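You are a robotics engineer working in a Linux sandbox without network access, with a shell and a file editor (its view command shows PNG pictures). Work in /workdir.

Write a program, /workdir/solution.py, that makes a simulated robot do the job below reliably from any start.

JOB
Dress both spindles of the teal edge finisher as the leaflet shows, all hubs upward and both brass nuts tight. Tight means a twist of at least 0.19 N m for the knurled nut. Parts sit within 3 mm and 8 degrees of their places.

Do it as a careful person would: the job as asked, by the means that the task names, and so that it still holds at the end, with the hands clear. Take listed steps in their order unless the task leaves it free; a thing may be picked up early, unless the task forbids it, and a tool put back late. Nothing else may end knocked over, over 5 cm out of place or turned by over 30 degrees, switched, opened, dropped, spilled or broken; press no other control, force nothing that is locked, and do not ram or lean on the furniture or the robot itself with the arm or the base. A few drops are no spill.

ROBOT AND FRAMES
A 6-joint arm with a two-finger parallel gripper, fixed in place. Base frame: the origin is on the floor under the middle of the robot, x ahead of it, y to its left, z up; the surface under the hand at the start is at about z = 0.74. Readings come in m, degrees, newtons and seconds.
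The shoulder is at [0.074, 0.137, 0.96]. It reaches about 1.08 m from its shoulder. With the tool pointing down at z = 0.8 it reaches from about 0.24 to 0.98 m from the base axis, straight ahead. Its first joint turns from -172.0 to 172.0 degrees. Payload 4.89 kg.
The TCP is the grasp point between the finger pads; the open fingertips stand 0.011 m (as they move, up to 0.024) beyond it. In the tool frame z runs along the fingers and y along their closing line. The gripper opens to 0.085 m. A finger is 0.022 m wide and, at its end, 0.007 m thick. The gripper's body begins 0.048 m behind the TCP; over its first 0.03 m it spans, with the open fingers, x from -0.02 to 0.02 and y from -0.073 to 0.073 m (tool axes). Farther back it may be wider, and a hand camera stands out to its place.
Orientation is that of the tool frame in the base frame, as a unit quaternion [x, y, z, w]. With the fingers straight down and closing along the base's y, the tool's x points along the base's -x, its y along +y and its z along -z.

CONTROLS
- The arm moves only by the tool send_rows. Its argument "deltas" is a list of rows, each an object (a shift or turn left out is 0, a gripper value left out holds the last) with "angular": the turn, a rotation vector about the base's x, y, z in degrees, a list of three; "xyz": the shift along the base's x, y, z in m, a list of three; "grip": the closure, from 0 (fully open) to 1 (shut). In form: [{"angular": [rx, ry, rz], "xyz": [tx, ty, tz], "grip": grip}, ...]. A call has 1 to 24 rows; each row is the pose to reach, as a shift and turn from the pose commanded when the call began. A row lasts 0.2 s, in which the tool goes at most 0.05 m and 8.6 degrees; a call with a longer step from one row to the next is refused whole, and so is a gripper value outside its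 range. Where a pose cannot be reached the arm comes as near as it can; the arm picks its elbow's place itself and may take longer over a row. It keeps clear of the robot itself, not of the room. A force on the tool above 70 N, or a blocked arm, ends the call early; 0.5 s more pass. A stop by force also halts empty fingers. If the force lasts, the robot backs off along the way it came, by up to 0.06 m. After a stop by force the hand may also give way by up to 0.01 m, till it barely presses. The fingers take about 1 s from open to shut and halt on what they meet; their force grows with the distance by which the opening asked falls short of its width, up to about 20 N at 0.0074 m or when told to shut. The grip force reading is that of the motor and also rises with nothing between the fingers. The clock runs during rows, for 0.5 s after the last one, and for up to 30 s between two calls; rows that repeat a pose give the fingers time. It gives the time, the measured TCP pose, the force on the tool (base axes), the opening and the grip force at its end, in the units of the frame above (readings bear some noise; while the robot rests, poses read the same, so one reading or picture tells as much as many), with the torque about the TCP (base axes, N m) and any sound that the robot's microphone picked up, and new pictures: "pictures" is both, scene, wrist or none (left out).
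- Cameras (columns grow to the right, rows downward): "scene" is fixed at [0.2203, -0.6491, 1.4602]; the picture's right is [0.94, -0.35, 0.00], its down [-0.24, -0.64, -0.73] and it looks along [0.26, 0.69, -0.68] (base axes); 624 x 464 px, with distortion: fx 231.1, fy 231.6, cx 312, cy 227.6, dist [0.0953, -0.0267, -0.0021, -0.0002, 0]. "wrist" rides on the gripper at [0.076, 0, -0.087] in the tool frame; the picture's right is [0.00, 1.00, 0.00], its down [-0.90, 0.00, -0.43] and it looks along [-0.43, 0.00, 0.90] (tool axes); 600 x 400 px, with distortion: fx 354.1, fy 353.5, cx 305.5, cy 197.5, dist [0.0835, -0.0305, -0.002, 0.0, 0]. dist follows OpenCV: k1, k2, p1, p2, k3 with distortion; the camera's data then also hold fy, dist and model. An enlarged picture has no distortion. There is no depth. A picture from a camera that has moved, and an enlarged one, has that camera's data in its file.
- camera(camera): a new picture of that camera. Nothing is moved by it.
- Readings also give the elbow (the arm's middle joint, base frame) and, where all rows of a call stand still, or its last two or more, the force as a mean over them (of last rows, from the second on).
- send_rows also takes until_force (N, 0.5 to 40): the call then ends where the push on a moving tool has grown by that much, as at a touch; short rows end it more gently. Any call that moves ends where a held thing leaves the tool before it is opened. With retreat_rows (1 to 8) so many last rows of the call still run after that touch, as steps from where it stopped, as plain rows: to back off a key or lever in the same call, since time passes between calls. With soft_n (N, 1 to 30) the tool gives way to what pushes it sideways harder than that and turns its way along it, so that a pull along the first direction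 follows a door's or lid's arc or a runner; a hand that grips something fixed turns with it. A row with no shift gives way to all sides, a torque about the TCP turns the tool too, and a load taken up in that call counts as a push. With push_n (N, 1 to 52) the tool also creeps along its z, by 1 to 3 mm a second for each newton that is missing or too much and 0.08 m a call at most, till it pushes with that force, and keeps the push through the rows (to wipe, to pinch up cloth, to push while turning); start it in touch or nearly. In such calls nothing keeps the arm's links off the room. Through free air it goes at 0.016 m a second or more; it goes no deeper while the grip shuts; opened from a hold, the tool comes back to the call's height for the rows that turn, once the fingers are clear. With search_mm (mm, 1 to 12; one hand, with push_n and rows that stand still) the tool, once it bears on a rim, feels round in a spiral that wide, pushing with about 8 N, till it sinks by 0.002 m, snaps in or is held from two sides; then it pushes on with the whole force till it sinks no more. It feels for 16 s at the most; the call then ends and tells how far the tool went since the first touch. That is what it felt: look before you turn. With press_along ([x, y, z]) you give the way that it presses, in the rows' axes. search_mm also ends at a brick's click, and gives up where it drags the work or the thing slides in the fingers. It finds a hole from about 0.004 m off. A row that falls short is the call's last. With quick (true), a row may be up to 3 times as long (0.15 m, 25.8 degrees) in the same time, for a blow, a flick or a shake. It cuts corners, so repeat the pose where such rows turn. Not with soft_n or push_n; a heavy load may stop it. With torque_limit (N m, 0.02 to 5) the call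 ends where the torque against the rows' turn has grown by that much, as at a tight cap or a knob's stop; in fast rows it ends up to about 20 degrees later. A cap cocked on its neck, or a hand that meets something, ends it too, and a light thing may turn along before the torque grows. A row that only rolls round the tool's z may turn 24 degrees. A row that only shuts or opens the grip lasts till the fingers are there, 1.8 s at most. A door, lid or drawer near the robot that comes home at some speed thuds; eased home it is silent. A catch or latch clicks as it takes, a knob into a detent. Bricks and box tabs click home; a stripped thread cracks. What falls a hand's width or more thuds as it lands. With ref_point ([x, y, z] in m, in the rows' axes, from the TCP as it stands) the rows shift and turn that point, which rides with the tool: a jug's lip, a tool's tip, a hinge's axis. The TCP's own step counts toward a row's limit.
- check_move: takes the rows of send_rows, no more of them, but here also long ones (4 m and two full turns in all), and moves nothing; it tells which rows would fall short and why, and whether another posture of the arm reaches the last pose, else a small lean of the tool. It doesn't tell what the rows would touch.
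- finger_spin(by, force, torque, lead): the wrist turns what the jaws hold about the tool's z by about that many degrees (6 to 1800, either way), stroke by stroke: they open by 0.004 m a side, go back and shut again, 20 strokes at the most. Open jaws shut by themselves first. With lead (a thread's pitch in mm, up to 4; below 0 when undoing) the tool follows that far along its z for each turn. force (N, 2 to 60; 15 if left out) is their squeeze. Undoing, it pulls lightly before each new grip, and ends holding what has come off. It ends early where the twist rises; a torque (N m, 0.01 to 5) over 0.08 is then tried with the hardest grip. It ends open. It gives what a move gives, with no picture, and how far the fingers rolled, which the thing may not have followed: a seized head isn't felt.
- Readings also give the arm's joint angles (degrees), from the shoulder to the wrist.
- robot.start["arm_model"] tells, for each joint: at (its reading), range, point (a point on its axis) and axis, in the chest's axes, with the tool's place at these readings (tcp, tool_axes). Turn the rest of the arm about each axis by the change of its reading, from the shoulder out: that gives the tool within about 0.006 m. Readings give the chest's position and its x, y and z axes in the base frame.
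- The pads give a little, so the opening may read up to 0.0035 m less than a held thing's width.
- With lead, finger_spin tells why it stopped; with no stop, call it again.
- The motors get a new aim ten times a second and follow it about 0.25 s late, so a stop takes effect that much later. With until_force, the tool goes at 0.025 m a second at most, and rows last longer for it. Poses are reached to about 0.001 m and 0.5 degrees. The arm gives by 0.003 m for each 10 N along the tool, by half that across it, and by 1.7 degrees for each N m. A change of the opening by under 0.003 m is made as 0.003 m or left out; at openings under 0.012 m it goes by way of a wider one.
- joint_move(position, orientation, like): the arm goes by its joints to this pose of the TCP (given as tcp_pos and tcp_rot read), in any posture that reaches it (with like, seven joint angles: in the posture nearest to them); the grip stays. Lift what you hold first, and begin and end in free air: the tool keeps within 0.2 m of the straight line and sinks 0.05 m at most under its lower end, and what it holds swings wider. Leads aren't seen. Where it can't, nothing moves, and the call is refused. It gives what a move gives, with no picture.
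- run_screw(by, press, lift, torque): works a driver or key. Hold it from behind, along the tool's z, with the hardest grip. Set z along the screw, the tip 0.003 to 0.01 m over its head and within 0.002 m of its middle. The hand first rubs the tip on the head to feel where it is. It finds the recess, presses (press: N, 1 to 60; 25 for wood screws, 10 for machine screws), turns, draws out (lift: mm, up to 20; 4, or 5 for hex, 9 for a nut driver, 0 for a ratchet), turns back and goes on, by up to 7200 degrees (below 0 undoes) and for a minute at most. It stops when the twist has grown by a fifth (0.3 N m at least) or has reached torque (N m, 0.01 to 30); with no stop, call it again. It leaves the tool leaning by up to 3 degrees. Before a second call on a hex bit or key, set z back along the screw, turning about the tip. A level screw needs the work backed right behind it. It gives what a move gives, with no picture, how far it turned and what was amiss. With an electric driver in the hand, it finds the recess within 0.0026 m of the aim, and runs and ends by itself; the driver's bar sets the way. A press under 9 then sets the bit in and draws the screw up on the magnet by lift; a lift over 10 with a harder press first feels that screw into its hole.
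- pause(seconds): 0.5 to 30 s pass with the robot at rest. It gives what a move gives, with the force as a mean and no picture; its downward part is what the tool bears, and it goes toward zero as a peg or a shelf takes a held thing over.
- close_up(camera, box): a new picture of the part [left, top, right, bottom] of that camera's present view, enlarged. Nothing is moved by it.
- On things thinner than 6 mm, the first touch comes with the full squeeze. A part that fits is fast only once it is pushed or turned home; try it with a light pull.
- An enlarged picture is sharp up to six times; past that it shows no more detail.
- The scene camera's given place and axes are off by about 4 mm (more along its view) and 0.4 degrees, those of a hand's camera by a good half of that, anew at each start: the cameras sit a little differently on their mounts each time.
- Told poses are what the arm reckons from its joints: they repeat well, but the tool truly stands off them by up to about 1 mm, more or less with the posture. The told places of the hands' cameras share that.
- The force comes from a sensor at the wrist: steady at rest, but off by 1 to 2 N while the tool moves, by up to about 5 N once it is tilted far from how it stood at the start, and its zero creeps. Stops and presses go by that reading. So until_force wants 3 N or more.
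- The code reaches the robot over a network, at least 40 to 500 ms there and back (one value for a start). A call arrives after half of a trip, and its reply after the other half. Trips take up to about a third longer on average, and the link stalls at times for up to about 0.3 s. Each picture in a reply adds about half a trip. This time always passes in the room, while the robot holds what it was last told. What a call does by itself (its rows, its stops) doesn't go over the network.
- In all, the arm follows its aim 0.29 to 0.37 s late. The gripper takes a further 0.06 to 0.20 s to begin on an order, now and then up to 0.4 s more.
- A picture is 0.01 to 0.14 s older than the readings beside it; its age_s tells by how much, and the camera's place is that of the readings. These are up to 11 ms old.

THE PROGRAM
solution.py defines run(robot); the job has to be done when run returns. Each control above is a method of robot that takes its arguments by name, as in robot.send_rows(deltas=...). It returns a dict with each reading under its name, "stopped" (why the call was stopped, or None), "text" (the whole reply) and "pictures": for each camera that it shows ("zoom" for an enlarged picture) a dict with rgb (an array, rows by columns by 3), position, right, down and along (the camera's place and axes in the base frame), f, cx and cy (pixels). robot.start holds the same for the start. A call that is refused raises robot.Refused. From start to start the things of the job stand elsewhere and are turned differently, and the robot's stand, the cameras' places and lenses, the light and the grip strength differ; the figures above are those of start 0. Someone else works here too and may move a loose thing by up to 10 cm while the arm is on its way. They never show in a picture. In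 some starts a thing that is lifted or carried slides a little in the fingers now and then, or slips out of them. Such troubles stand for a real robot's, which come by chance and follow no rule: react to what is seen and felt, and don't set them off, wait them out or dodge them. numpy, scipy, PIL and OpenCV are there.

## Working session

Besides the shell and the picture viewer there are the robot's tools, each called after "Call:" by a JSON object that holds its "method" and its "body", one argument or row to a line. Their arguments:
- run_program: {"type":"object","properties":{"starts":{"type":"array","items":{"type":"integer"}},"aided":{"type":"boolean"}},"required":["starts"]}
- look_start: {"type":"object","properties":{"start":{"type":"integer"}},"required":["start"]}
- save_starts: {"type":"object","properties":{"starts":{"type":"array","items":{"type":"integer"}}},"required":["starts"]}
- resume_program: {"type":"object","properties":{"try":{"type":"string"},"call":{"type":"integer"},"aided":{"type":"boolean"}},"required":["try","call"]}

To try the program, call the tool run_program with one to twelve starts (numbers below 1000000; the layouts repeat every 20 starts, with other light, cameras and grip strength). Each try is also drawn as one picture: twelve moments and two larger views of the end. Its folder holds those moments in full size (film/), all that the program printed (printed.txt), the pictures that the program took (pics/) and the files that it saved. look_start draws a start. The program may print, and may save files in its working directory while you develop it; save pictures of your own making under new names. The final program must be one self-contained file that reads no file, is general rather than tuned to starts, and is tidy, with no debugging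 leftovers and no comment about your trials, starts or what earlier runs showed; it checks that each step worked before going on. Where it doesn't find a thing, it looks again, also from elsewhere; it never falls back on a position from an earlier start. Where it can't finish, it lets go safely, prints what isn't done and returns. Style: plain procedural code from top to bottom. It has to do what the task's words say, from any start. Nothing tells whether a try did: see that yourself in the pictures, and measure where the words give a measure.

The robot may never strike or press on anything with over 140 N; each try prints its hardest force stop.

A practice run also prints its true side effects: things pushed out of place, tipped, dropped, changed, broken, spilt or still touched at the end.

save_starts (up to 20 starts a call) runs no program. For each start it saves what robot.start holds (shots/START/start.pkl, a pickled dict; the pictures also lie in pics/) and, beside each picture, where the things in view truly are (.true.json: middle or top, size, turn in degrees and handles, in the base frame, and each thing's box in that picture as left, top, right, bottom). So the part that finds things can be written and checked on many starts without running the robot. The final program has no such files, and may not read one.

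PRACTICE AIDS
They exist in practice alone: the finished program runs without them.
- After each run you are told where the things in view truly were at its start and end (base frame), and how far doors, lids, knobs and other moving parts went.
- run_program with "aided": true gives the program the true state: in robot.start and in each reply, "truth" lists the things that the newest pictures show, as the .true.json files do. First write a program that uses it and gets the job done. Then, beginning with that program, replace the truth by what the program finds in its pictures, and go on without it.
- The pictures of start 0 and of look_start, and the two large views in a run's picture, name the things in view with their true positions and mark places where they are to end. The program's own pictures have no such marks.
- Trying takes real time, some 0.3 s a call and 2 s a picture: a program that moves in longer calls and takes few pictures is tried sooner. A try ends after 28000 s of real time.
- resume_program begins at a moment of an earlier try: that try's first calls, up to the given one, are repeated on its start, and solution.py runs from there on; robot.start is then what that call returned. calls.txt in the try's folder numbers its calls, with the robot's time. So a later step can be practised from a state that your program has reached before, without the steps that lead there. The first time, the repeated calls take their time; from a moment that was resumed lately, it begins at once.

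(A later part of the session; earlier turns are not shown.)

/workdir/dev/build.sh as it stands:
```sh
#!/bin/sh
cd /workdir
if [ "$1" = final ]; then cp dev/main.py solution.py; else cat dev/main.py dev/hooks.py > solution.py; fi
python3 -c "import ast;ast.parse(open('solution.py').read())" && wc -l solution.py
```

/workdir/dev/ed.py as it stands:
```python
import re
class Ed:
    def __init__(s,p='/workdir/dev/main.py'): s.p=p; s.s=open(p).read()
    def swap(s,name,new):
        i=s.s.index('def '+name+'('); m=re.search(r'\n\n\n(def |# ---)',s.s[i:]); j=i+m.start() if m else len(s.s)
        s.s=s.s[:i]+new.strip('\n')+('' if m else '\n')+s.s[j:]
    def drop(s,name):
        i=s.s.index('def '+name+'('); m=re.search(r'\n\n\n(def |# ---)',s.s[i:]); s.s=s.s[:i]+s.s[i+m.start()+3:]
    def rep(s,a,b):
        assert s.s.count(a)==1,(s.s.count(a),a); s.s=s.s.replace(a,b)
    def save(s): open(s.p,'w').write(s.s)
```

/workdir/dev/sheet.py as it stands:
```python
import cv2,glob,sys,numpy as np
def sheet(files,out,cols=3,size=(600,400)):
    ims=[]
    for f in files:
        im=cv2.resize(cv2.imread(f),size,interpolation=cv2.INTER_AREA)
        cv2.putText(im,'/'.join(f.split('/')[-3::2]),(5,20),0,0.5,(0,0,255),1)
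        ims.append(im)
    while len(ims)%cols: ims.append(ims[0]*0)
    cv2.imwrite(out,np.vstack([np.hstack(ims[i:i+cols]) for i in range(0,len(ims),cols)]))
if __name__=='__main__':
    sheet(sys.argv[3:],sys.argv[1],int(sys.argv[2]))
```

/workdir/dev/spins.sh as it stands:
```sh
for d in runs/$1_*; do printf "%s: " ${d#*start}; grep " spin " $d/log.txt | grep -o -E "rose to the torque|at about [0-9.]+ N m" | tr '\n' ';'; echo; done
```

```bash
cd /workdir; cut -c1-230 runs/038_start2939/log.txt | head -60
```

```text
  [2] t=1015.4 p=[0.7875, -0.0253, 0.9651] F=[-0.2, 0.8, 0.8] T=[-0.1, -0.04, 0.0] w=0.0851 g=0.0  
===== nut right t 1048.0 call 21
  [23] t=1057.7 p=[0.9148, -0.1644, 0.9655] F=[-0.9, 1.5, 0.6] T=[-0.19, -0.12, 0.0] w=0.0851 g=0.1  
  [30] fit_pose (nut) -> (0.6984, [0.92, -0.1662, 0.7482], [0.0295, 0.009, 0.9995])
  [30] measure_fallen () -> True
  [30] find_part (nut) -> {kind=nut, xy=[0.92, -0.1662], floor=0.7404, axis=[0.0, 0.0, 1.0], spin=0, score=0.8203, settled=False, misses=0}
  [30] plan_grasp () -> (3495.0000, ([0.9158, -0.1654, 0.7686, -10.9366, 10.0, 0.0], 0.0340, 0.0460, 0.0080, [0.0, 0.0], (10.0000, 0), True))
  [30] plan_grasp () -> (112.5000, ([0.9515, -0.1637, 0.7686, -35.5199, 10.0, 0.0], 0.0340, 0.0460, 0.0080, [0.0, 0.0], (10.0000, 0), True))
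  [30] plan_grasp () -> (122.0000, ([0.9772, -0.1646, 0.7693, -30.241, 20.0, 0.0], 0.0340, 0.0460, 0.0080, [0.0, 0.0], (20.0000, 0), True))
  [30] plan_grasp () -> (112.5000, ([0.9503, -0.1547, 0.7686, -34.9712, 10.0, 0.0], 0.0340, 0.0460, 0.0080, [0.0, 0.0], (10.0000, 0), True))
  [30] plan_grasp () -> (121.5000, ([0.975, -0.1493, 0.7693, -24.322, 20.0, 0.0], 0.0340, 0.0460, 0.0080, [0.0, 0.0], (20.0000, 0), True))
  [30] plan_grasp () -> (112.0000, ([0.9466, -0.1466, 0.7686, -29.4818, 10.0, 0.0], 0.0340, 0.0460, 0.0080, [0.0, 0.0], (10.0000, 0), True))
  [30] plan_grasp () -> (111.0000, ([0.9679, -0.1349, 0.7686, -18.4947, 10.0, 0.0], 0.0340, 0.0460, 0.0080, [0.0, 0.0], (10.0000, 0), True))
  [30] plan_grasp () -> (121.5000, ([0.9409, -0.1397, 0.7686, -24.0829, 10.0, 0.0], 0.0340, 0.0460, 0.0080, [0.0, 0.0], (10.0000, 0), True))
  [30] plan_grasp () -> (120.5000, ([0.9583, -0.1228, 0.7686, -12.8099, 10.0, 0.0], 0.0340, 0.0460, 0.0080, [0.0, 0.0], (10.0000, 0), True))
  [30] plan_grasp () -> (136.0000, ([0.9335, -0.1345, 0.7686, -18.8021, 10.0, 0.0], 0.0340, 0.0460, 0.0080, [0.0, 0.0], (10.0000, 0), True))
  [30] plan_grasp () -> (120.0000, ([0.9458, -0.1137, 0.7686, -7.314, 10.0, 0.0], 0.0340, 0.0460, 0.0080, [0.0, 0.0], (10.0000, 0), True))
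  [30] plan_grasp () -> (196.0000, ([0.925, -0.131, 0.7686, -18.6607, 10.0, 0.0], 0.0340, 0.0460, 0.0080, [0.0, 0.0], (10.0000, 0), True))
  [30] plan_grasp () -> (135.5000, ([0.9315, -0.1096, 0.7686, -162.047, -10.0, 0.0], 0.0340, 0.0460, 0.0080, [0.0, 0.0], (-10.0000, 0), True))
  [30] plan_grasp () -> (42.5000, ([0.92, -0.1312, 0.767, -183.6726, 0.0, 0.0], 0.0340, 0.0460, 0.0080, [0.0, 0.0], (0.0000, 0), True))
  [30] plan_grasp () -> (10.0000, ([0.9201, -0.1062, 0.767, -7.0382, 0.0, 0.0], 0.0340, 0.0460, 0.0080, [0.0, 0.0], (0.0000, 0), True))
  [30] plan_grasp () -> (3385.0000, ([0.911, -0.1324, 0.767, -8.8416, 0.0, 0.0], 0.0340, 0.0460, 0.0080, [0.0, 0.0], (0.0000, 0), True))
  [30] plan_grasp () -> (85.5000, ([0.9045, -0.1082, 0.767, -2.3022, 0.0, 0.0], 0.0340, 0.0460, 0.0080, [0.0, 0.0], (0.0000, 0), True))
  [30] plan_grasp () -> (3385.0000, ([0.9025, -0.1359, 0.767, -9.1603, 0.0, 0.0], 0.0340, 0.0460, 0.0080, [0.0, 0.0], (0.0000, 0), True))
  [30] plan_grasp () -> (3385.0000, ([0.8953, -0.1414, 0.767, -9.6095, 0.0, 0.0], 0.0340, 0.0460, 0.0080, [0.0, 0.0], (0.0000, 0), True))
  [30] plan_grasp () -> (3385.0000, ([0.8953, -0.1909, 0.767, -12.8752, 0.0, 0.0], 0.0340, 0.0460, 0.0080, [0.0, 0.0], (0.0000, 0), True))
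  [30] plan_grasp () -> (3385.0000, ([0.9025, -0.1965, 0.767, -13.1276, 0.0, 0.0], 0.0340, 0.0460, 0.0080, [0.0, 0.0], (0.0000, 0), True))
  [30] plan_grasp () -> (3385.0000, ([0.9109, -0.2, 0.767, -13.2255, 0.0, 0.0], 0.0340, 0.0460, 0.0080, [0.0, 0.0], (0.0000, 0), True))
  [30] plan_grasp () -> (3385.0000, ([0.9045, -0.2241, 0.767, -14.8644, 0.0, 0.0], 0.0340, 0.0460, 0.0080, [0.0, 0.0], (0.0000, 0), True))
  [30] plan_grasp () -> (3495.0000, ([0.9158, -0.2002, 0.7686, -13.1667, 10.0, 0.0], 0.0340, 0.0460, 0.0080, [0.0, 0.0], (10.0000, 0), True))
  [30] plan_grasp () -> (210.5000, ([0.9158, -0.2269, 0.7686, -169.7356, -10.0, 0.0], 0.0340, 0.0460, 0.0080, [0.0, 0.0], (-10.0000, 0), True))
  [30] plan_grasp () -> (509.5000, ([0.9251, -0.2016, 0.7686, -157.9598, -10.0, 0.0], 0.0340, 0.0460, 0.0080, [0.0, 0.0], (-10.0000, 0), True))
  [30] plan_grasp () -> (135.0000, ([0.9314, -0.2253, 0.7686, -164.3603, -10.0, 0.0], 0.0340, 0.0460, 0.0080, [0.0, 0.0], (-10.0000, 0), True))
  [30] plan_grasp () -> (149.0000, ([0.9337, -0.1985, 0.7686, -152.6223, -10.0, 0.0], 0.0340, 0.0460, 0.0080, [0.0, 0.0], (-10.0000, 0), True))
  [30] plan_grasp () -> (123.5000, ([0.946, -0.2197, 0.7686, 21.2267, 10.0, 0.0], 0.0340, 0.0460, 0.0080, [0.0, 0.0], (10.0000, 0), True))
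  [30] plan_grasp () -> (124.5000, ([0.9412, -0.1933, 0.7686, 32.8213, 10.0, 0.0], 0.0340, 0.0460, 0.0080, [0.0, 0.0], (10.0000, 0), True))
  [30] plan_grasp () -> (124.0000, ([0.9605, -0.206, 0.7693, -53.0177, 20.0, 0.0], 0.0340, 0.0460, 0.0080, [0.0, 0.0], (20.0000, 0), True))
  [30] plan_grasp () -> (123.0000, ([0.9471, -0.1809, 0.7686, -41.6583, 10.0, 0.0], 0.0340, 0.0460, 0.0080, [0.0, 0.0], (10.0000, 0), True))
  [30] plan_grasp () -> (123.0000, ([0.9696, -0.194, 0.7693, -42.1423, 20.0, 0.0], 0.0340, 0.0460, 0.0080, [0.0, 0.0], (20.0000, 0), True))
  [30] plan_grasp () -> (122.5000, ([0.9504, -0.1727, 0.7686, -36.0939, 10.0, 0.0], 0.0340, 0.0460, 0.0080, [0.0, 0.0], (10.0000, 0), True))
  [30] plan_grasp () -> (122.5000, ([0.9753, -0.1798, 0.7693, -36.199, 20.0, 0.0], 0.0340, 0.0460, 0.0080, [0.0, 0.0], (20.0000, 0), True))
  [35] t=1119.7 p=[0.9287, -0.2051, 0.9661] F=[-2.4, 0.7, -1.3] T=[-0.2, -0.32, 0.19] w=0.0 g=32.9  
  [36] t=1125.4 p=[0.9286, -0.2053, 0.8469] F=[-2.1, 0.2, -0.4] T=[-0.06, -0.27, 0.19] w=0.0 g=32.8  
  [37] t=1129.8 p=[0.9288, -0.2051, 0.7668] F=[-2.0, 0.2, -0.6] T=[-0.06, -0.26, 0.18] w=0.0 g=32.7  
  [38] t=1134.5 p=[0.9285, -0.1226, 0.7671] F=[-1.8, -0.5, -1.5] T=[-0.06, -0.24, 0.13] w=0.0 g=32.9  
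Trying again: the nut could not be taken where it lay
  [40] t=1137.3 p=[0.9287, -0.1232, 0.768] F=[-1.2, -1.1, 1.1] T=[-0.13, -0.26, 0.14] w=0.0129 g=0.0  
  [44] t=1149.8 p=[0.7873, -0.1694, 0.9653] F=[-0.1, 0.4, 0.9] T=[-0.02, 0.0, 0.01] w=0.0851 g=0.0  
  [45] best_outline () -> ([0.8164, -0.1763, 0.8964, 0.0, 0.0, 0.0], 0.5759)
  [45] height_on_spindle (nut, right) -> None
  [47] t=1153.6 p=[0.9196, -0.0818, 0.9656] F=[-0.9, 0.1, 1.1] T=[-0.01, -0.13, 0.0] w=0.0851 g=0.0  
  [54] fit_pose (nut) -> (0.6866, [0.9143, -0.0917, 0.7483], [0.0459, -0.0015, 0.9989])
  [54] measure_fallen () -> True
  [54] find_part (nut) -> {kind=nut, xy=[0.9143, -0.0917], floor=0.7404, axis=[0.0, 0.0, 1.0], spin=0, score=0.8203, settled=False, misses=0}
  [54] plan_grasp () -> (10.5000, ([0.9143, -0.0917, 0.767, -1.1266, 0.0, 0.0], 0.0340, 0.0460, 0.0080, [0.0, 0.0], (0.0000, 0), True))
  [56] t=1183.0 p=[0.9142, -0.0917, 0.9656] F=[-0.6, 0.7, 0.0] T=[-0.09, -0.09, 0.02] w=0.0465 g=0.1  
  [57] t=1188.8 p=[0.9142, -0.0918, 0.8461] F=[-0.9, 0.5, 0.6] T=[-0.05, -0.13, 0.02] w=0.0465 g=0.0  
  [58] t=1193.2 p=[0.9143, -0.0923, 0.7669] F=[-0.8, 0.9, 0.5] T=[-0.11, -0.12, 0.02] w=0.0465 g=0.1  
  [59] fit_outline () -> ([0.9152, -0.0912, 0.7564, 0.0, 0.0, 0.0], 1.0000)
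  [59] measure_flat () -> True
```

View /workdir/runs/038_start2939/film.png

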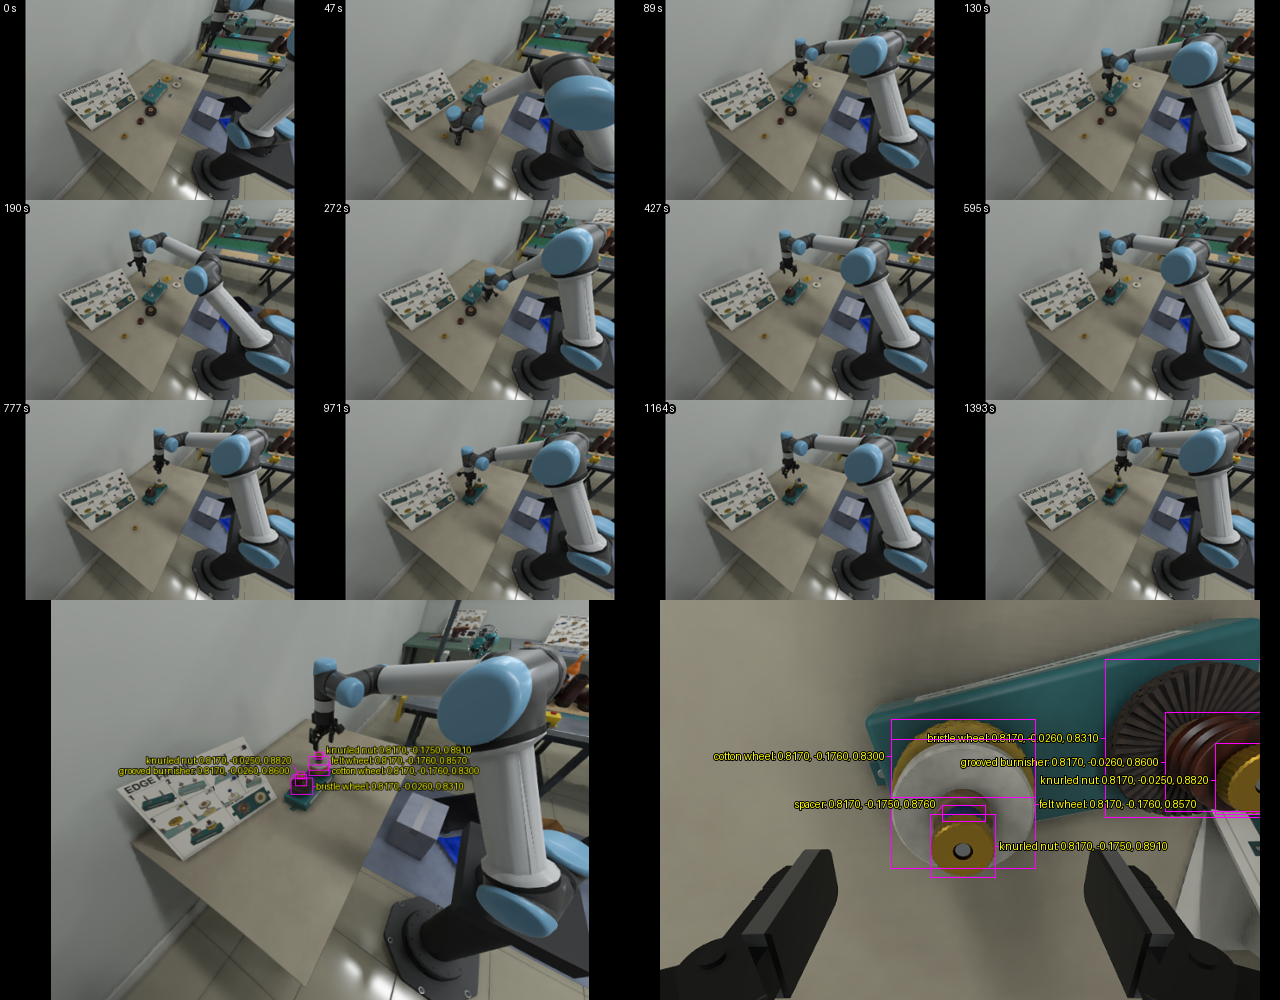

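```bash
cd /workdir; cp dev/main.py dev/main_v6.py; sh dev/build.sh
```

```text
1279 solution.py
```

Call:
{"method": "run_program", "body": {
  "starts": [4007,4008,4011,4019,4039,4059,4000,4001,4002,4003,4004,4005]
}}

```text
start 4007: the program ran to its end; ended at 1208 s after 413 calls; force stops 0; side effects: none; picture: runs/039_start4007/film.png
truly, at the start (base frame, m): steel flange middle [0.818, 0.384, 0.747], turned 138.0 degrees; bristle wheel middle [0.792, 0.261, 0.755], turned -33.0 degrees; grooved burnisher middle [0.643, 0.17, 0.754], turned 122.0 degrees; steel flange middle [0.653, 0.027, 0.747], turned 125.0 degrees; cotton wheel middle [0.958, -0.487, 0.754], turned 90.0 degrees; felt wheel middle [0.99, -0.177, 0.753], turned 34.0 degrees; spacer middle [0.735, -0.511, 0.746], turned 66.0 degrees; knurled nut middle [0.785, 0.146, 0.748], turned 171.0 degrees; knurled nut middle [0.909, -0.08, 0.748], turned -82.0 degrees
truly, at the end (base frame, m): bristle wheel middle [0.817, 0.025, 0.831], turned -29.0 degrees; grooved burnisher middle [0.817, 0.025, 0.86], turned 90.0 degrees; cotton wheel middle [0.817, -0.125, 0.83], turned 90.0 degrees; felt wheel middle [0.817, -0.125, 0.857], turned 30.0 degrees; spacer middle [0.817, -0.125, 0.876], turned 90.0 degrees; knurled nut middle [0.817, -0.125, 0.891], turned -125.0 degrees; knurled nut middle [0.817, 0.025, 0.882], turned -74.0 degrees
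<55>SLIP <97>SLIP <230>SLIP <413> Both spindles are dressed and both nuts are tight.

start 4008: the program ran to its end; ended at 914 s after 280 calls; force stops 0; side effects: none; picture: runs/039_start4008/film.png
truly, at the start (base frame, m): steel flange middle [0.798, 0.188, 0.747], turned 94.0 degrees; bristle wheel middle [0.603, 0.019, 0.755], turned -61.0 degrees; grooved burnisher middle [0.772, 0.315, 0.754], turned -44.0 degrees; steel flange middle [0.911, -0.525, 0.747], turned -11.0 degrees; cotton wheel middle [0.963, -0.325, 0.754], turned -59.0 degrees; felt wheel middle [0.569, -0.405, 0.753], turned 118.0 degrees; spacer middle [0.763, -0.374, 0.746], turned 87.0 degrees; knurled nut middle [0.701, -0.175, 0.748], turned -68.0 degrees; knurled nut middle [0.706, -0.251, 0.748], turned 137.0 degrees
truly, at the end (base frame, m): bristle wheel middle [0.817, -0.026, 0.831], turned -90.0 degrees; grooved burnisher middle [0.817, -0.025, 0.86], turned -90.0 degrees; cotton wheel middle [0.817, -0.175, 0.83], turned -30.0 degrees; felt wheel middle [0.817, -0.175, 0.857], turned 150.0 degrees; spacer middle [0.817, -0.176, 0.876], turned 90.0 degrees; knurled nut middle [0.817, -0.025, 0.882], turned -64.0 degrees; knurled nut middle [0.817, -0.175, 0.891], turned 147.0 degrees; leaflet middle [1.007, 0.139, 0.873], turned -82.0 degrees
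<280> Both spindles are dressed and both nuts are tight.

start 4011: the program ran to its end; ended at 1359 s after 480 calls; force stops 0; side effects: none; picture: runs/039_start4011/film.png
truly, at the start (base frame, m): steel flange middle [0.882, 0.302, 0.747], turned 141.0 degrees; bristle wheel middle [0.767, 0.247, 0.755], turned -107.0 degrees; grooved burnisher middle [0.57, -0.091, 0.754], turned 62.0 degrees; steel flange middle [0.704, -0.084, 0.747], turned 10.0 degrees; cotton wheel middle [0.923, -0.381, 0.754], turned -79.0 degrees; felt wheel middle [0.677, -0.346, 0.753], turned 47.0 degrees; spacer middle [0.648, -0.545, 0.746], turned -179.0 degrees; knurled nut middle [0.948, -0.103, 0.748], turned 6.0 degrees; knurled nut middle [0.72, -0.185, 0.748], turned -101.0 degrees
truly, at the end (base frame, m): bristle wheel middle [0.817, -0.025, 0.831], turned -150.0 degrees; grooved burnisher middle [0.817, -0.025, 0.86], turned 90.0 degrees; cotton wheel middle [0.817, -0.175, 0.83], turned -90.0 degrees; felt wheel middle [0.817, -0.175, 0.857], turned 90.0 degrees; spacer middle [0.817, -0.175, 0.876], turned -150.0 degrees; knurled nut middle [0.817, -0.175, 0.891], turned -154.0 degrees; knurled nut middle [0.817, -0.025, 0.882], turned -108.0 degrees
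<77>SLIP <94>SLIP <263>SLIP <361>SLIP <403>SLIP <480> Both spindles are dressed and both nuts are tight.

start 4019: the program ran to its end; ended at 912 s after 285 calls; force stops 0; side effects: none; picture: runs/039_start4019/film.png
truly, at the start (base frame, m): steel flange middle [0.945, -0.048, 0.747], turned 116.0 degrees; bristle wheel middle [0.737, 0.097, 0.755], turned -112.0 degrees; grooved burnisher middle [0.748, 0.219, 0.754], turned 43.0 degrees; steel flange middle [0.678, -0.16, 0.747], turned 53.0 degrees; cotton wheel middle [0.837, -0.378, 0.754], turned 98.0 degrees; felt wheel middle [0.695, -0.327, 0.753], turned -145.0 degrees; spacer middle [0.71, -0.463, 0.746], turned 121.0 degrees; knurled nut middle [0.774, 0.366, 0.748], turned -145.0 degrees; knurled nut middle [0.921, -0.164, 0.748], turned 125.0 degrees
truly, at the end (base frame, m): bristle wheel middle [0.817, -0.025, 0.831], turned -150.0 degrees; grooved burnisher middle [0.817, -0.025, 0.86], turned 30.0 degrees; cotton wheel middle [0.817, -0.175, 0.83], turned 90.0 degrees; felt wheel middle [0.817, -0.175, 0.857], turned -150.0 degrees; spacer middle [0.817, -0.175, 0.876], turned 150.0 degrees; knurled nut middle [0.817, -0.175, 0.891], turned -174.0 degrees; knurled nut middle [0.817, -0.025, 0.882], turned -51.0 degrees
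<285> Both spindles are dressed and both nuts are tight.

start 4039: the program ran to its end; ended at 1009 s after 284 calls; force stops 0; side effects: none; picture: runs/039_start4039/film.png
truly, at the start (base frame, m): steel flange middle [0.945, -0.048, 0.747], turned 116.0 degrees; bristle wheel middle [0.737, 0.097, 0.755], turned -112.0 degrees; grooved burnisher middle [0.748, 0.219, 0.754], turned 43.0 degrees; steel flange middle [0.678, -0.16, 0.747], turned 53.0 degrees; cotton wheel middle [0.837, -0.378, 0.754], turned 98.0 degrees; felt wheel middle [0.695, -0.327, 0.753], turned -145.0 degrees; spacer middle [0.71, -0.463, 0.746], turned 121.0 degrees; knurled nut middle [0.774, 0.366, 0.748], turned -145.0 degrees; knurled nut middle [0.921, -0.164, 0.748], turned 125.0 degrees
truly, at the end (base frame, m): bristle wheel middle [0.817, -0.025, 0.831], turned -150.0 degrees; grooved burnisher middle [0.817, -0.025, 0.86], turned 30.0 degrees; cotton wheel middle [0.817, -0.175, 0.83], turned 89.0 degrees; felt wheel middle [0.817, -0.175, 0.857], turned -150.0 degrees; spacer middle [0.817, -0.175, 0.876], turned 150.0 degrees; knurled nut middle [0.817, -0.175, 0.891], turned 179.0 degrees; knurled nut middle [0.817, -0.025, 0.882], turned -55.0 degrees
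<284> Both spindles are dressed and both nuts are tight.

start 4059: the program ran to its end; ended at 948 s after 285 calls; force stops 0; side effects: none; picture: runs/039_start4059/film.png
truly, at the start (base frame, m): steel flange middle [0.945, -0.048, 0.747], turned 116.0 degrees; bristle wheel middle [0.737, 0.097, 0.755], turned -112.0 degrees; grooved burnisher middle [0.748, 0.219, 0.754], turned 43.0 degrees; steel flange middle [0.678, -0.16, 0.747], turned 53.0 degrees; cotton wheel middle [0.837, -0.378, 0.754], turned 98.0 degrees; felt wheel middle [0.695, -0.327, 0.753], turned -145.0 degrees; spacer middle [0.71, -0.463, 0.746], turned 121.0 degrees; knurled nut middle [0.774, 0.366, 0.748], turned -145.0 degrees; knurled nut middle [0.921, -0.164, 0.748], turned 125.0 degrees
truly, at the end (base frame, m): bristle wheel middle [0.817, -0.025, 0.831], turned -150.0 degrees; grooved burnisher middle [0.817, -0.025, 0.86], turned 30.0 degrees; cotton wheel middle [0.817, -0.175, 0.83], turned 90.0 degrees; felt wheel middle [0.817, -0.175, 0.857], turned -150.0 degrees; spacer middle [0.817, -0.175, 0.876], turned 150.0 degrees; knurled nut middle [0.817, -0.175, 0.891], turned 179.0 degrees; knurled nut middle [0.817, -0.025, 0.882], turned -56.0 degrees
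<285> Both spindles are dressed and both nuts are tight.

start 4000: the program ran to its end; ended at 804 s after 247 calls; force stops 0; side effects: none; picture: runs/039_start4000/film.png
truly, at the start (base frame, m): steel flange middle [0.669, 0.329, 0.747], turned 99.0 degrees; bristle wheel middle [0.793, 0.29, 0.755], turned 97.0 degrees; grooved burnisher middle [0.508, 0.22, 0.754], turned -126.0 degrees; steel flange middle [0.862, 0.05, 0.747], turned 63.0 degrees; cotton wheel middle [0.509, -0.079, 0.754], turned 144.0 degrees; felt wheel middle [0.64, -0.257, 0.753], turned 19.0 degrees; spacer middle [0.839, -0.142, 0.746], turned -151.0 degrees; knurled nut middle [0.774, 0.468, 0.748], turned -72.0 degrees; knurled nut middle [0.57, 0.051, 0.748], turned 68.0 degrees
truly, at the end (base frame, m): bristle wheel middle [0.717, 0.125, 0.831], turned 90.0 degrees; grooved burnisher middle [0.717, 0.125, 0.86], turned -150.0 degrees; cotton wheel middle [0.717, -0.026, 0.83], turned 150.0 degrees; felt wheel middle [0.717, -0.026, 0.857], turned 30.0 degrees; spacer middle [0.717, -0.025, 0.876], turned -150.0 degrees; knurled nut middle [0.717, 0.125, 0.882], turned -83.0 degrees; knurled nut middle [0.717, -0.025, 0.891], turned 70.0 degrees
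<247> Both spindles are dressed and both nuts are tight.

start 4001: the program ran to its end; ended at 920 s after 291 calls; force stops 0; side effects: none; picture: runs/039_start4001/film.png
truly, at the start (base frame, m): steel flange middle [0.544, 0.062, 0.747], turned 3.0 degrees; bristle wheel middle [0.694, 0.087, 0.755], turned -19.0 degrees; grooved burnisher middle [0.584, 0.305, 0.754], turned -106.0 degrees; steel flange middle [0.47, -0.588, 0.747], turned 153.0 degrees; cotton wheel middle [0.859, -0.47, 0.754], turned -92.0 degrees; felt wheel middle [0.382, -0.141, 0.753], turned 101.0 degrees; spacer middle [0.845, -0.329, 0.746], turned -21.0 degrees; knurled nut middle [0.362, 0.109, 0.748], turned -161.0 degrees; knurled nut middle [0.522, -0.5, 0.748], turned 139.0 degrees
truly, at the end (base frame, m): bristle wheel middle [0.617, -0.075, 0.831], turned -30.0 degrees; grooved burnisher middle [0.617, -0.075, 0.86], turned -149.0 degrees; cotton wheel middle [0.617, -0.225, 0.83], turned -90.0 degrees; felt wheel middle [0.617, -0.225, 0.857], turned 90.0 degrees; spacer middle [0.617, -0.225, 0.876], turned -30.0 degrees; knurled nut middle [0.617, -0.075, 0.882], turned 178.0 degrees; knurled nut middle [0.617, -0.225, 0.891], turned 170.0 degrees
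<51> the flange is not between the fingers
<291> Both spindles are dressed and both nuts are tight.

start 4002: the program ran to its end; ended at 915 s after 294 calls; force stops 0; side effects: none; picture: runs/039_start4002/film.png
truly, at the start (base frame, m): steel flange middle [0.575, -0.056, 0.747], turned 68.0 degrees; bristle wheel middle [0.786, 0.361, 0.755], turned 129.0 degrees; grooved burnisher middle [0.517, 0.087, 0.754], turned -159.0 degrees; steel flange middle [0.903, -0.027, 0.747], turned 87.0 degrees; cotton wheel middle [0.665, -0.432, 0.754], turned 64.0 degrees; felt wheel middle [0.866, -0.194, 0.753], turned -97.0 degrees; spacer middle [0.675, -0.262, 0.746], turned 176.0 degrees; knurled nut middle [0.624, 0.242, 0.748], turned 33.0 degrees; knurled nut middle [0.661, -0.187, 0.748], turned 173.0 degrees
truly, at the end (base frame, m): bristle wheel middle [0.717, 0.075, 0.831], turned 90.0 degrees; grooved burnisher middle [0.717, 0.075, 0.86], turned -150.0 degrees; cotton wheel middle [0.717, -0.075, 0.83], turned 90.0 degrees; felt wheel middle [0.717, -0.075, 0.857], turned -90.0 degrees; spacer middle [0.717, -0.075, 0.876], turned -150.0 degrees; knurled nut middle [0.717, -0.075, 0.891], turned 14.0 degrees; knurled nut middle [0.717, 0.075, 0.882], turned 134.0 degrees
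<168>SLIP <294> Both spindles are dressed and both nuts are tight.

start 4003: the program ran to its end; ended at 1179 s after 421 calls; force stops 0; side effects: none; picture: runs/039_start4003/film.png
truly, at the start (base frame, m): steel flange middle [0.666, 0.318, 0.747], turned -108.0 degrees; bristle wheel middle [0.785, 0.298, 0.755], turned -163.0 degrees; grooved burnisher middle [0.604, 0.152, 0.754], turned 39.0 degrees; steel flange middle [0.538, -0.311, 0.747], turned 62.0 degrees; cotton wheel middle [0.763, -0.287, 0.754], turned -15.0 degrees; felt wheel middle [0.93, -0.043, 0.753], turned 32.0 degrees; spacer middle [0.549, -0.18, 0.746], turned -146.0 degrees; knurled nut middle [0.801, 0.196, 0.748], turned 12.0 degrees; knurled nut middle [0.621, -0.144, 0.748], turned 138.0 degrees
truly, at the end (base frame, m): bristle wheel middle [0.767, 0.025, 0.831], turned 150.0 degrees; grooved burnisher middle [0.767, 0.024, 0.86], turned 31.0 degrees; cotton wheel middle [0.767, -0.126, 0.83], turned -30.0 degrees; felt wheel middle [0.767, -0.125, 0.857], turned 30.0 degrees; spacer middle [0.767, -0.125, 0.876], turned -150.0 degrees; knurled nut middle [0.767, -0.125, 0.89], turned -13.0 degrees; knurled nut middle [0.767, 0.025, 0.882], turned 159.0 degrees
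<122>SLIP <187>SLIP <274>SLIP <317>SLIP <421> Both spindles are dressed and both nuts are tight.

start 4004: the program ran to its end; ended at 845 s after 266 calls; force stops 0; side effects: none; picture: runs/039_start4004/film.png
truly, at the start (base frame, m): steel flange middle [0.853, 0.039, 0.747], turned -133.0 degrees; bristle wheel middle [0.508, 0.052, 0.755], turned -110.0 degrees; grooved burnisher middle [0.721, 0.368, 0.754], turned 173.0 degrees; steel flange middle [0.557, -0.08, 0.747], turned -66.0 degrees; cotton wheel middle [0.827, -0.466, 0.754], turned -38.0 degrees; felt wheel middle [0.872, -0.137, 0.753], turned 179.0 degrees; spacer middle [0.512, -0.322, 0.746], turned -79.0 degrees; knurled nut middle [0.635, 0.228, 0.748], turned -114.0 degrees; knurled nut middle [0.599, -0.17, 0.748], turned -164.0 degrees
truly, at the end (base frame, m): bristle wheel middle [0.717, 0.075, 0.831], turned -90.0 degrees; grooved burnisher middle [0.717, 0.075, 0.86], turned 150.0 degrees; cotton wheel middle [0.717, -0.075, 0.83], turned -30.0 degrees; felt wheel middle [0.717, -0.075, 0.857], turned -150.0 degrees; spacer middle [0.717, -0.075, 0.876], turned -30.0 degrees; knurled nut middle [0.717, -0.075, 0.891], turned -133.0 degrees; knurled nut middle [0.717, 0.075, 0.882], turned -129.0 degrees
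<266> Both spindles are dressed and both nuts are tight.

start 4005: the program ran to its end; ended at 822 s after 249 calls; force stops 0; side effects: none; picture: runs/039_start4005/film.png
truly, at the start (base frame, m): steel flange middle [0.564, -0.042, 0.747], turned -102.0 degrees; bristle wheel middle [0.635, 0.374, 0.755], turned -43.0 degrees; grooved burnisher middle [0.589, 0.085, 0.754], turned -46.0 degrees; steel flange middle [0.918, -0.014, 0.747], turned -45.0 degrees; cotton wheel middle [0.571, -0.189, 0.754], turned 97.0 degrees; felt wheel middle [0.881, -0.208, 0.753], turned -14.0 degrees; spacer middle [0.609, -0.429, 0.746], turned -163.0 degrees; knurled nut middle [0.767, 0.444, 0.748], turned -168.0 degrees; knurled nut middle [0.699, -0.267, 0.748], turned 121.0 degrees
truly, at the end (base frame, m): bristle wheel middle [0.767, 0.075, 0.831], turned -90.0 degrees; grooved burnisher middle [0.767, 0.074, 0.86], turned -31.0 degrees; cotton wheel middle [0.767, -0.075, 0.83], turned 89.0 degrees; felt wheel middle [0.767, -0.075, 0.857], turned -31.0 degrees; spacer middle [0.767, -0.076, 0.876], turned -150.0 degrees; knurled nut middle [0.767, -0.075, 0.891], turned 158.0 degrees; knurled nut middle [0.767, 0.075, 0.882], turned 159.0 degrees
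<249> Both spindles are dressed and both nuts are tight.
```

```bash
cd /workdir; sh dev/spins.sh 039; python3 dev/margins.py 039; grep -h "spin" runs/039_start4003/log.txt | grep -v "find_part\|height_on" | cut -c1-400
```

```text
4000: rose to the torque;rose to the torque;
4001: rose to the torque;rose to the torque;
4002: rose to the torque;rose to the torque;
4003: rose to the torque;rose to the torque;
4004: rose to the torque;rose to the torque;
4005: rose to the torque;rose to the torque;
4007: rose to the torque;rose to the torque;
4008: rose to the torque;rose to the torque;
4011: rose to the torque;rose to the torque;
4019: rose to the torque;rose to the torque;
4039: rose to the torque;rose to the torque;
4059: rose to the torque;rose to the torque;
absent (neg) bristle wheel   1 -0.12@401
absent (neg) burnisher       1 -0.18@400
absent (neg) cotton wheel    2 -0.08@400 -0.07@400
absent (neg) felt wheel      1 -0.14@400
absent (neg) flange          3 -0.13@400 -0.13@400 -0.11@400
absent (neg) nut             3 -0.75@401 -0.47@401 -0.46@401
absent (neg) spacer          2 -0.17@400 -0.15@400
cal match                    96 0.61@405 0.62@400 0.66@401 0.69@401
flat FALSE share (neg)       1 -0.52@400
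flat share                   238 0.93@405 0.98@400 1.00@400 1.00@400
held match bristle wheel     13 0.96@400 0.97@400 0.97@405 0.97@400
held match burnisher         13 0.97@405 0.98@401 0.98@400 0.98@400
held match cotton wheel      12 0.97@400 0.98@405 0.98@400 0.98@400
held match felt wheel        12 0.95@401 0.96@400 0.97@405 0.98@400
held match flange            26 0.75@400 0.78@405 0.78@400 0.79@400
held match nut               26 0.74@405 0.76@400 0.80@400 0.80@400
held match spacer            12 0.76@405 0.81@400 0.82@401 0.87@400
held share bristle wheel     13 1.00@400 1.00@400 1.00@400 1.00@400
held share burnisher         13 1.00@400 1.00@400 1.00@400 1.00@400
held share cotton wheel      12 1.00@400 1.00@400 1.00@400 1.00@400
held share felt wheel        12 0.81@401 1.00@400 1.00@400 1.00@400
held share flange            26 0.96@400 0.96@405 0.98@400 0.98@401
held share nut               26 0.88@400 0.93@405 0.95@400 0.95@400
held share spacer            12 0.96@405 0.98@400 1.00@400 1.00@400
pose bristle wheel           1 0.71@401
pose burnisher               1 0.72@400
pose cotton wheel            2 0.74@400 0.78@400
pose felt wheel              1 0.76@400
pose flange                  3 0.65@400 0.67@400 0.68@400
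pose nut                     5 0.70@401 0.71@401 0.71@401 0.78@401
pose spacer                  2 0.76@400 0.77@400
present bristle wheel        12 0.63@405 0.68@400 0.71@401 0.71@401
present burnisher            12 0.59@405 0.63@400 0.71@400 0.73@401
present cotton wheel         12 0.45@405 0.53@401 0.58@400 0.63@400
present felt wheel           12 0.51@405 0.57@400 0.61@401 0.67@401
present flange               24 0.38@405 0.43@400 0.44@400 0.44@405
present nut                  24 0.83@405 0.84@405 0.85@400 0.86@401
present spacer               12 0.60@405 0.62@400 0.66@401 0.67@400
score bristle wheel          13 0.91@405 0.92@401 0.93@403 0.95@400
score burnisher              13 0.91@400 0.91@400 0.91@400 0.92@400
score cotton wheel           18 0.88@400 0.92@400 0.93@401 0.93@400
score felt wheel             14 0.90@401 0.91@401 0.91@400 0.91@403
score flange                 31 0.91@400 0.92@400 0.92@403 0.92@400
score nut                    29 0.87@401 0.87@401 0.88@401 0.88@401
score spacer                 14 0.85@401 0.85@400 0.85@400 0.85@405
table 0.7398 spindles ([0.7668, 0.0239], [0.7666, -0.126]) facing -0.0910 err [-0.0009, 0.0003, 0.0005, 0.0042, 0.0021, 0.0011] bounds ([0.5351, -0.3115], [0.9274, 0.3174])
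    {kind=flange, xy=[0.5351, -0.3115], floor=0.7400, axis=[0.0, 0.0, 1.0], spin=0, score=0.9365, settled=True, misses=0}
    {kind=cotton wheel, xy=[0.759, -0.2841], floor=0.7400, axis=[0.0, 0.0, 1.0], spin=0, score=0.9369, settled=True, misses=0}
    {kind=spacer, xy=[0.5447, -0.1798], floor=0.7400, axis=[0.0, 0.0, 1.0], spin=0, score=0.8530, settled=True, misses=0}
    {kind=nut, xy=[0.617, -0.1444], floor=0.7400, axis=[0.0, 0.0, 1.0], spin=0, score=0.8913, settled=True, misses=0}
    {kind=flange, xy=[0.9184, -0.0749], floor=0.7400, axis=[0.0, 0.0, 1.0], spin=0, score=0.2739, settled=True, misses=0}
    {kind=flange, xy=[0.9184, -0.0133], floor=0.7400, axis=[0.0, 0.0, 1.0], spin=0, score=0.2677, settled=True, misses=0}
    {kind=felt wheel, xy=[0.9274, -0.0434], floor=0.7400, axis=[0.0, 0.0, 1.0], spin=0, score=0.8874, settled=True, misses=0}
    {kind=burnisher, xy=[0.6009, 0.152], floor=0.7400, axis=[0.0, 0.0, 1.0], spin=0, score=0.8769, settled=True, misses=0}
    {kind=nut, xy=[0.7974, 0.1975], floor=0.7400, axis=[0.0, 0.0, 1.0], spin=0, score=0.8957, settled=True, misses=0}
    {kind=flange, xy=[0.6624, 0.3174], floor=0.7400, axis=[0.0, 0.0, 1.0], spin=0, score=0.9208, settled=True, misses=0}
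    {kind=flange, xy=[0.2796, 0.1966], floor=0.7400, axis=[0.0, 0.0, 1.0], spin=0, score=0.5111, settled=True, misses=0}
    {kind=bristle wheel, xy=[0.7828, 0.2983], floor=0.7400, axis=[0.0, 0.0, 1.0], spin=0, score=0.9403, settled=True, misses=0}
    {kind=bristle wheel, xy=[0.3684, 0.4973], floor=0.7400, axis=[0.0, 0.0, 1.0], spin=0, score=0.3542, settled=True, misses=0}
  [389] spin t: 859.5 | tcp_pos: [0.7663, 0.0246, 0.9061] | contact_force: [-0.2, -1.0, 0.2] | mean force: [-0.22, -0.93, 0.06] | wrist_torque: [0.17, -0.05, 0.01] | gripper_width: 0.0508 | grasp_force: 0.1 | fingers rolled: 1060.0 | strokes: 7
  [390] spin t: 926.1 | tcp_pos: [0.7672, 0.0245, 0.903] | contact_force: [-1.3, -1.2, 0.5] | mean force: [-1.18, -1.09, 0.48] | wrist_torque: [0.18, -0.2, 0.01] | gripper_width: 0.0508 | grasp_force: 0.0 | fingers rolled: 900.0 | strokes: 6
  [391] spin t: 962.2 | tcp_pos: [0.7675, 0.0244, 0.9029] | contact_force: [-1.0, -0.3, -0.1] | mean force: [-0.99, -0.42, -0.05] | wrist_torque: [0.07, -0.16, 0.0] | gripper_width: 0.0508 | grasp_force: 0.1 | fingers rolled: 182.0 | strokes: 4 | stopped: the twist at the wrist rose to the torque asked for
  [414] spin t: 1070.0 | tcp_pos: [0.7668, -0.1256, 0.9157] | contact_force: [-1.2, -1.2, -0.3] | mean force: [-1.25, -1.14, -0.47] | wrist_torque: [0.2, -0.19, -0.01] | gripper_width: 0.0511 | grasp_force: 0.0 | fingers rolled: 1060.0 | strokes: 7
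  [415] spin t: 1136.6 | tcp_pos: [0.767, -0.1258, 0.9129] | contact_force: [-0.6, -1.1, -0.1] | mean force: [-0.57, -1.1, -0.34] | wrist_torque: [0.18, -0.11, 0.0] | gripper_width: 0.0511 | grasp_force: 0.1 | fingers rolled: 900.0 | strokes: 6
  [416] spin t: 1172.3 | tcp_pos: [0.767, -0.1257, 0.9129] | contact_force: [-0.7, -1.6, -0.1] | mean force: [-0.82, -1.43, -0.01] | wrist_torque: [0.24, -0.12, 0.01] | gripper_width: 0.0508 | grasp_force: 0.0 | fingers rolled: 181.0 | strokes: 4 | stopped: the twist at the wrist rose to the torque asked for
Both spindles are dressed and both nuts are tight.
```

View /workdir/runs/039_start4011/film.png

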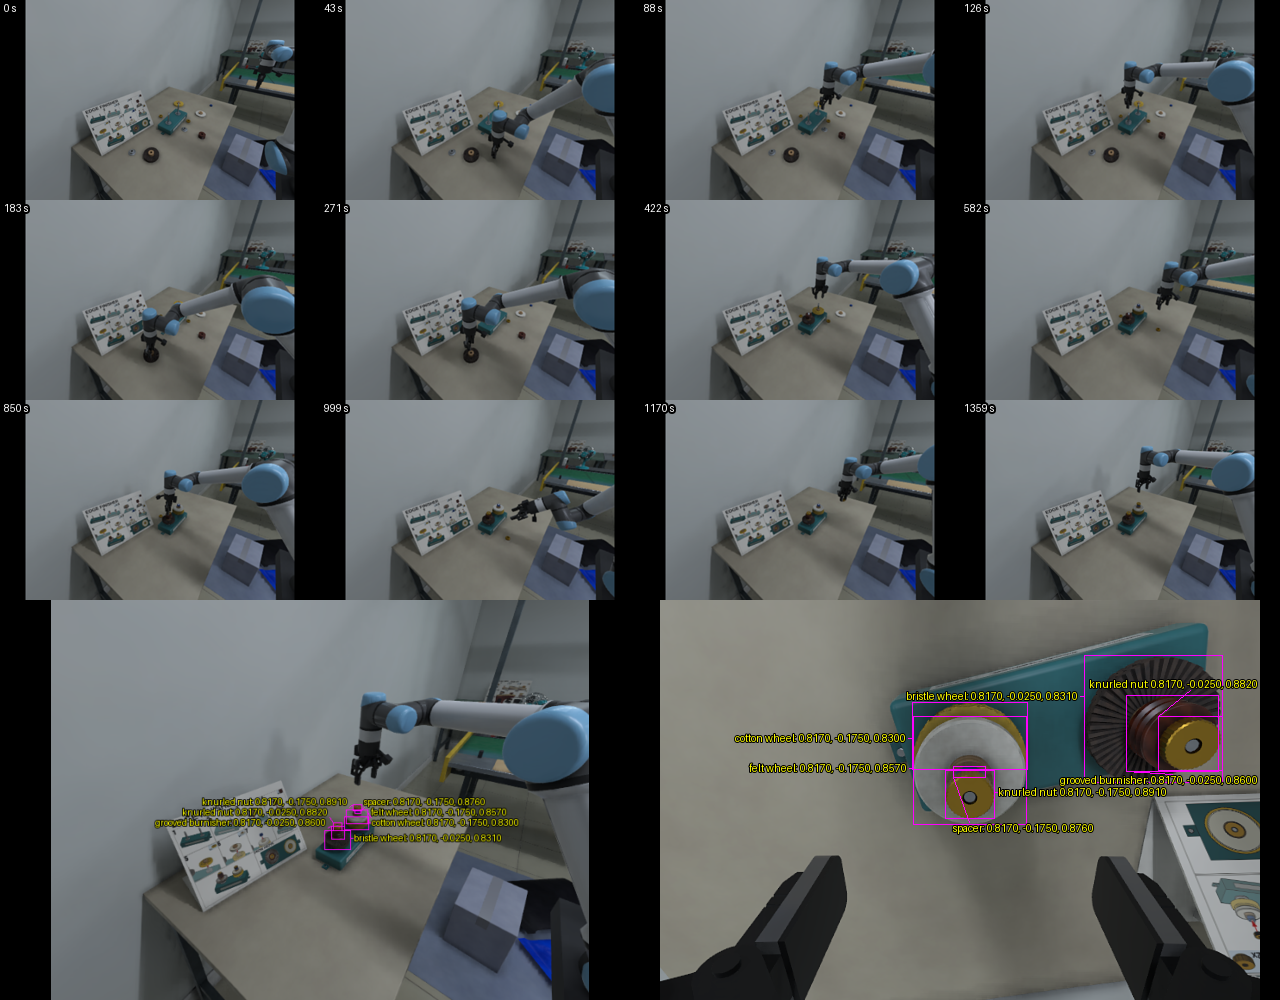

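```bash
cd /workdir; cat dev/margins.py; python3 dev/margins.py 027 028 029 030 031 032 033 034 035 037 039 | grep "absent\|present"
```

```text
import sys,glob,re,collections,numpy as np
S=collections.defaultdict(list)
for pat in sys.argv[1:]:
  for f in sorted(glob.glob(f'runs/{pat}_*/log.txt')):
    st=f.split('start')[1][:3]; kind='cal'; bo=fo=None
    for l in open(f):
        if l.startswith('====='): kind=' '.join(l.split()[1:-5])
        m=re.search(r'best_outline .*, ([-\d.]+)\)$',l)
        if m: bo=float(m[1])
        m=re.search(r'fit_outline .*, ([-\d.]+)\)$',l)
        if m:
            fo=float(m[1])
            if kind=='cal': S['cal match'].append((bo,st))
        if 'measure_held' in l: S['held match '+kind].append((bo,st)); S['held share '+kind].append((fo,st))
        if 'measure_flat () -> True' in l: S['flat share'].append((fo,st))
        if 'measure_flat () -> False' in l: S['flat FALSE share (neg)'].append((-fo,st))
        if 'height_on_spindle' in l:
            if 'None' in l: S['absent (neg) '+kind].append((-bo,st))
            else: S['present '+kind].append((bo,st))
        m=re.search(r'fit_pose \((.*)\) -> \(([-\d.]+)',l)
        if m: S['pose '+m[1]].append((float(m[2]),st))
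        if l.startswith('Looking'): print(st,l.strip())
        m=re.search(r'\{kind=([a-z ]+), .*score=([\d.]+)',l)
        if m and 'find_part' in l: S['score '+m[1]].append((float(m[2]),st))
for k in sorted(S): print(f'{k:28s}',len(S[k]),' '.join(f'{v:.2f}@{s}' for v,s in sorted(S[k])[:4]))
absent (neg) bristle wheel   11 -0.12@401 -0.10@206 -0.10@202 -0.09@315
absent (neg) burnisher       13 -0.23@172 -0.22@172 -0.22@202 -0.20@205
absent (neg) cotton wheel    17 -0.08@400 -0.08@200 -0.08@172 -0.08@304
absent (neg) felt wheel      32 -0.16@206 -0.16@206 -0.16@206 -0.16@206
absent (neg) flange          35 -0.14@202 -0.14@200 -0.14@204 -0.13@400
absent (neg) nut             20 -0.78@201 -0.75@401 -0.75@142 -0.73@309
absent (neg) spacer          37 -0.17@400 -0.15@400 -0.15@205 -0.14@205
present bristle wheel        53 0.59@203 0.63@405 0.66@314 0.67@306
present burnisher            52 0.59@405 0.61@314 0.61@310 0.63@400
present cotton wheel         52 0.45@405 0.50@314 0.51@318 0.51@203
present felt wheel           52 0.51@405 0.52@314 0.54@306 0.54@300
present flange               106 0.38@405 0.43@400 0.44@306 0.44@400
present nut                  97 0.82@314 0.83@405 0.83@314 0.84@301
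present spacer               48 0.49@314 0.55@203 0.57@306 0.60@318
```

```bash
cd /workdir; grep -B1 "height_on_spindle (flange" runs/039_start4059/log.txt; cat dev/pics.py; python3 dev/pics.py runs/039_start4059 $(grep "height_on_spindle (flange" runs/039_start4059/log.txt | sed 's/.*\[\([0-9]*\)\].*/\1/')
```

```text
  [64] best_outline () -> ([0.8171, -0.0255, 0.8135, 0.0, 0.0, 0.0], 0.4412)
  [64] height_on_spindle (flange, left) -> 0.7995
--
  [103] best_outline () -> ([0.8169, -0.1752, 0.8155, 0.0, 0.0, 0.0], 0.3822)
  [103] height_on_spindle (flange, right) -> 0.8015
import glob,sys
def files(d):
    calls=[l.split() for l in open(d+'/calls.txt')]
    out={}
    for name,suffix in (('close_up','zoom'),('camera','wrist')):
        fs=sorted((f for f in glob.glob(f'{d}/pics/*_{suffix}.png') if not f.endswith('000_wrist.png')),key=lambda f:int(f.split('/')[-1].split('_')[0]))
        ns=[int(c[0]) for c in calls if c[-1]==name]
        out.update(zip(ns[len(ns)-len(fs):],fs))
    return out
if __name__=='__main__':
    F=files(glob.glob('runs/'+sys.argv[1]+'*')[0] if not sys.argv[1].startswith('runs') else sys.argv[1]); print(*[F[int(n)] for n in sys.argv[2:]])
runs/039_start4059/pics/081_zoom.png runs/039_start4059/pics/127_zoom.png
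```

```bash
cd /workdir; python3 dev/sheet.py dev/a.png 2 runs/039_start4059/pics/081_zoom.png runs/039_start4059/pics/127_zoom.png
```

```text
(no output)
```

View /workdir/dev/a.png

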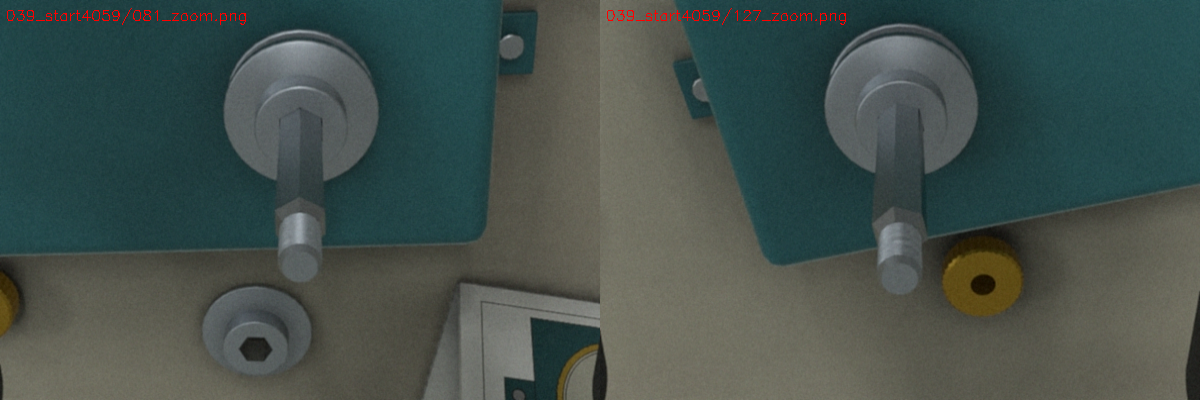

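```bash
cd /workdir; cat > /tmp/e.py <<'E'
import sys; sys.path.insert(0,'dev')
from ed import Ed
e=Ed()
e.rep('''    if match < 0.33 or kind == 'nut' and blue > 0.6 * green:''','''    needed = 0.25 if part.hub < part.radius else 0.36  # a hub stands out less, against its own disc
    if match < needed or kind == 'nut' and blue > 0.6 * green:''')
e.save()
E
python3 /tmp/e.py; (cat dev/main.py dev/hooks.py dev/exp11.py; echo "_KINDS=list(PARTS); _MODES=['edge','top','wheel','spindle']; _SEED=21") > solution.py
```

```text
(no output)
```

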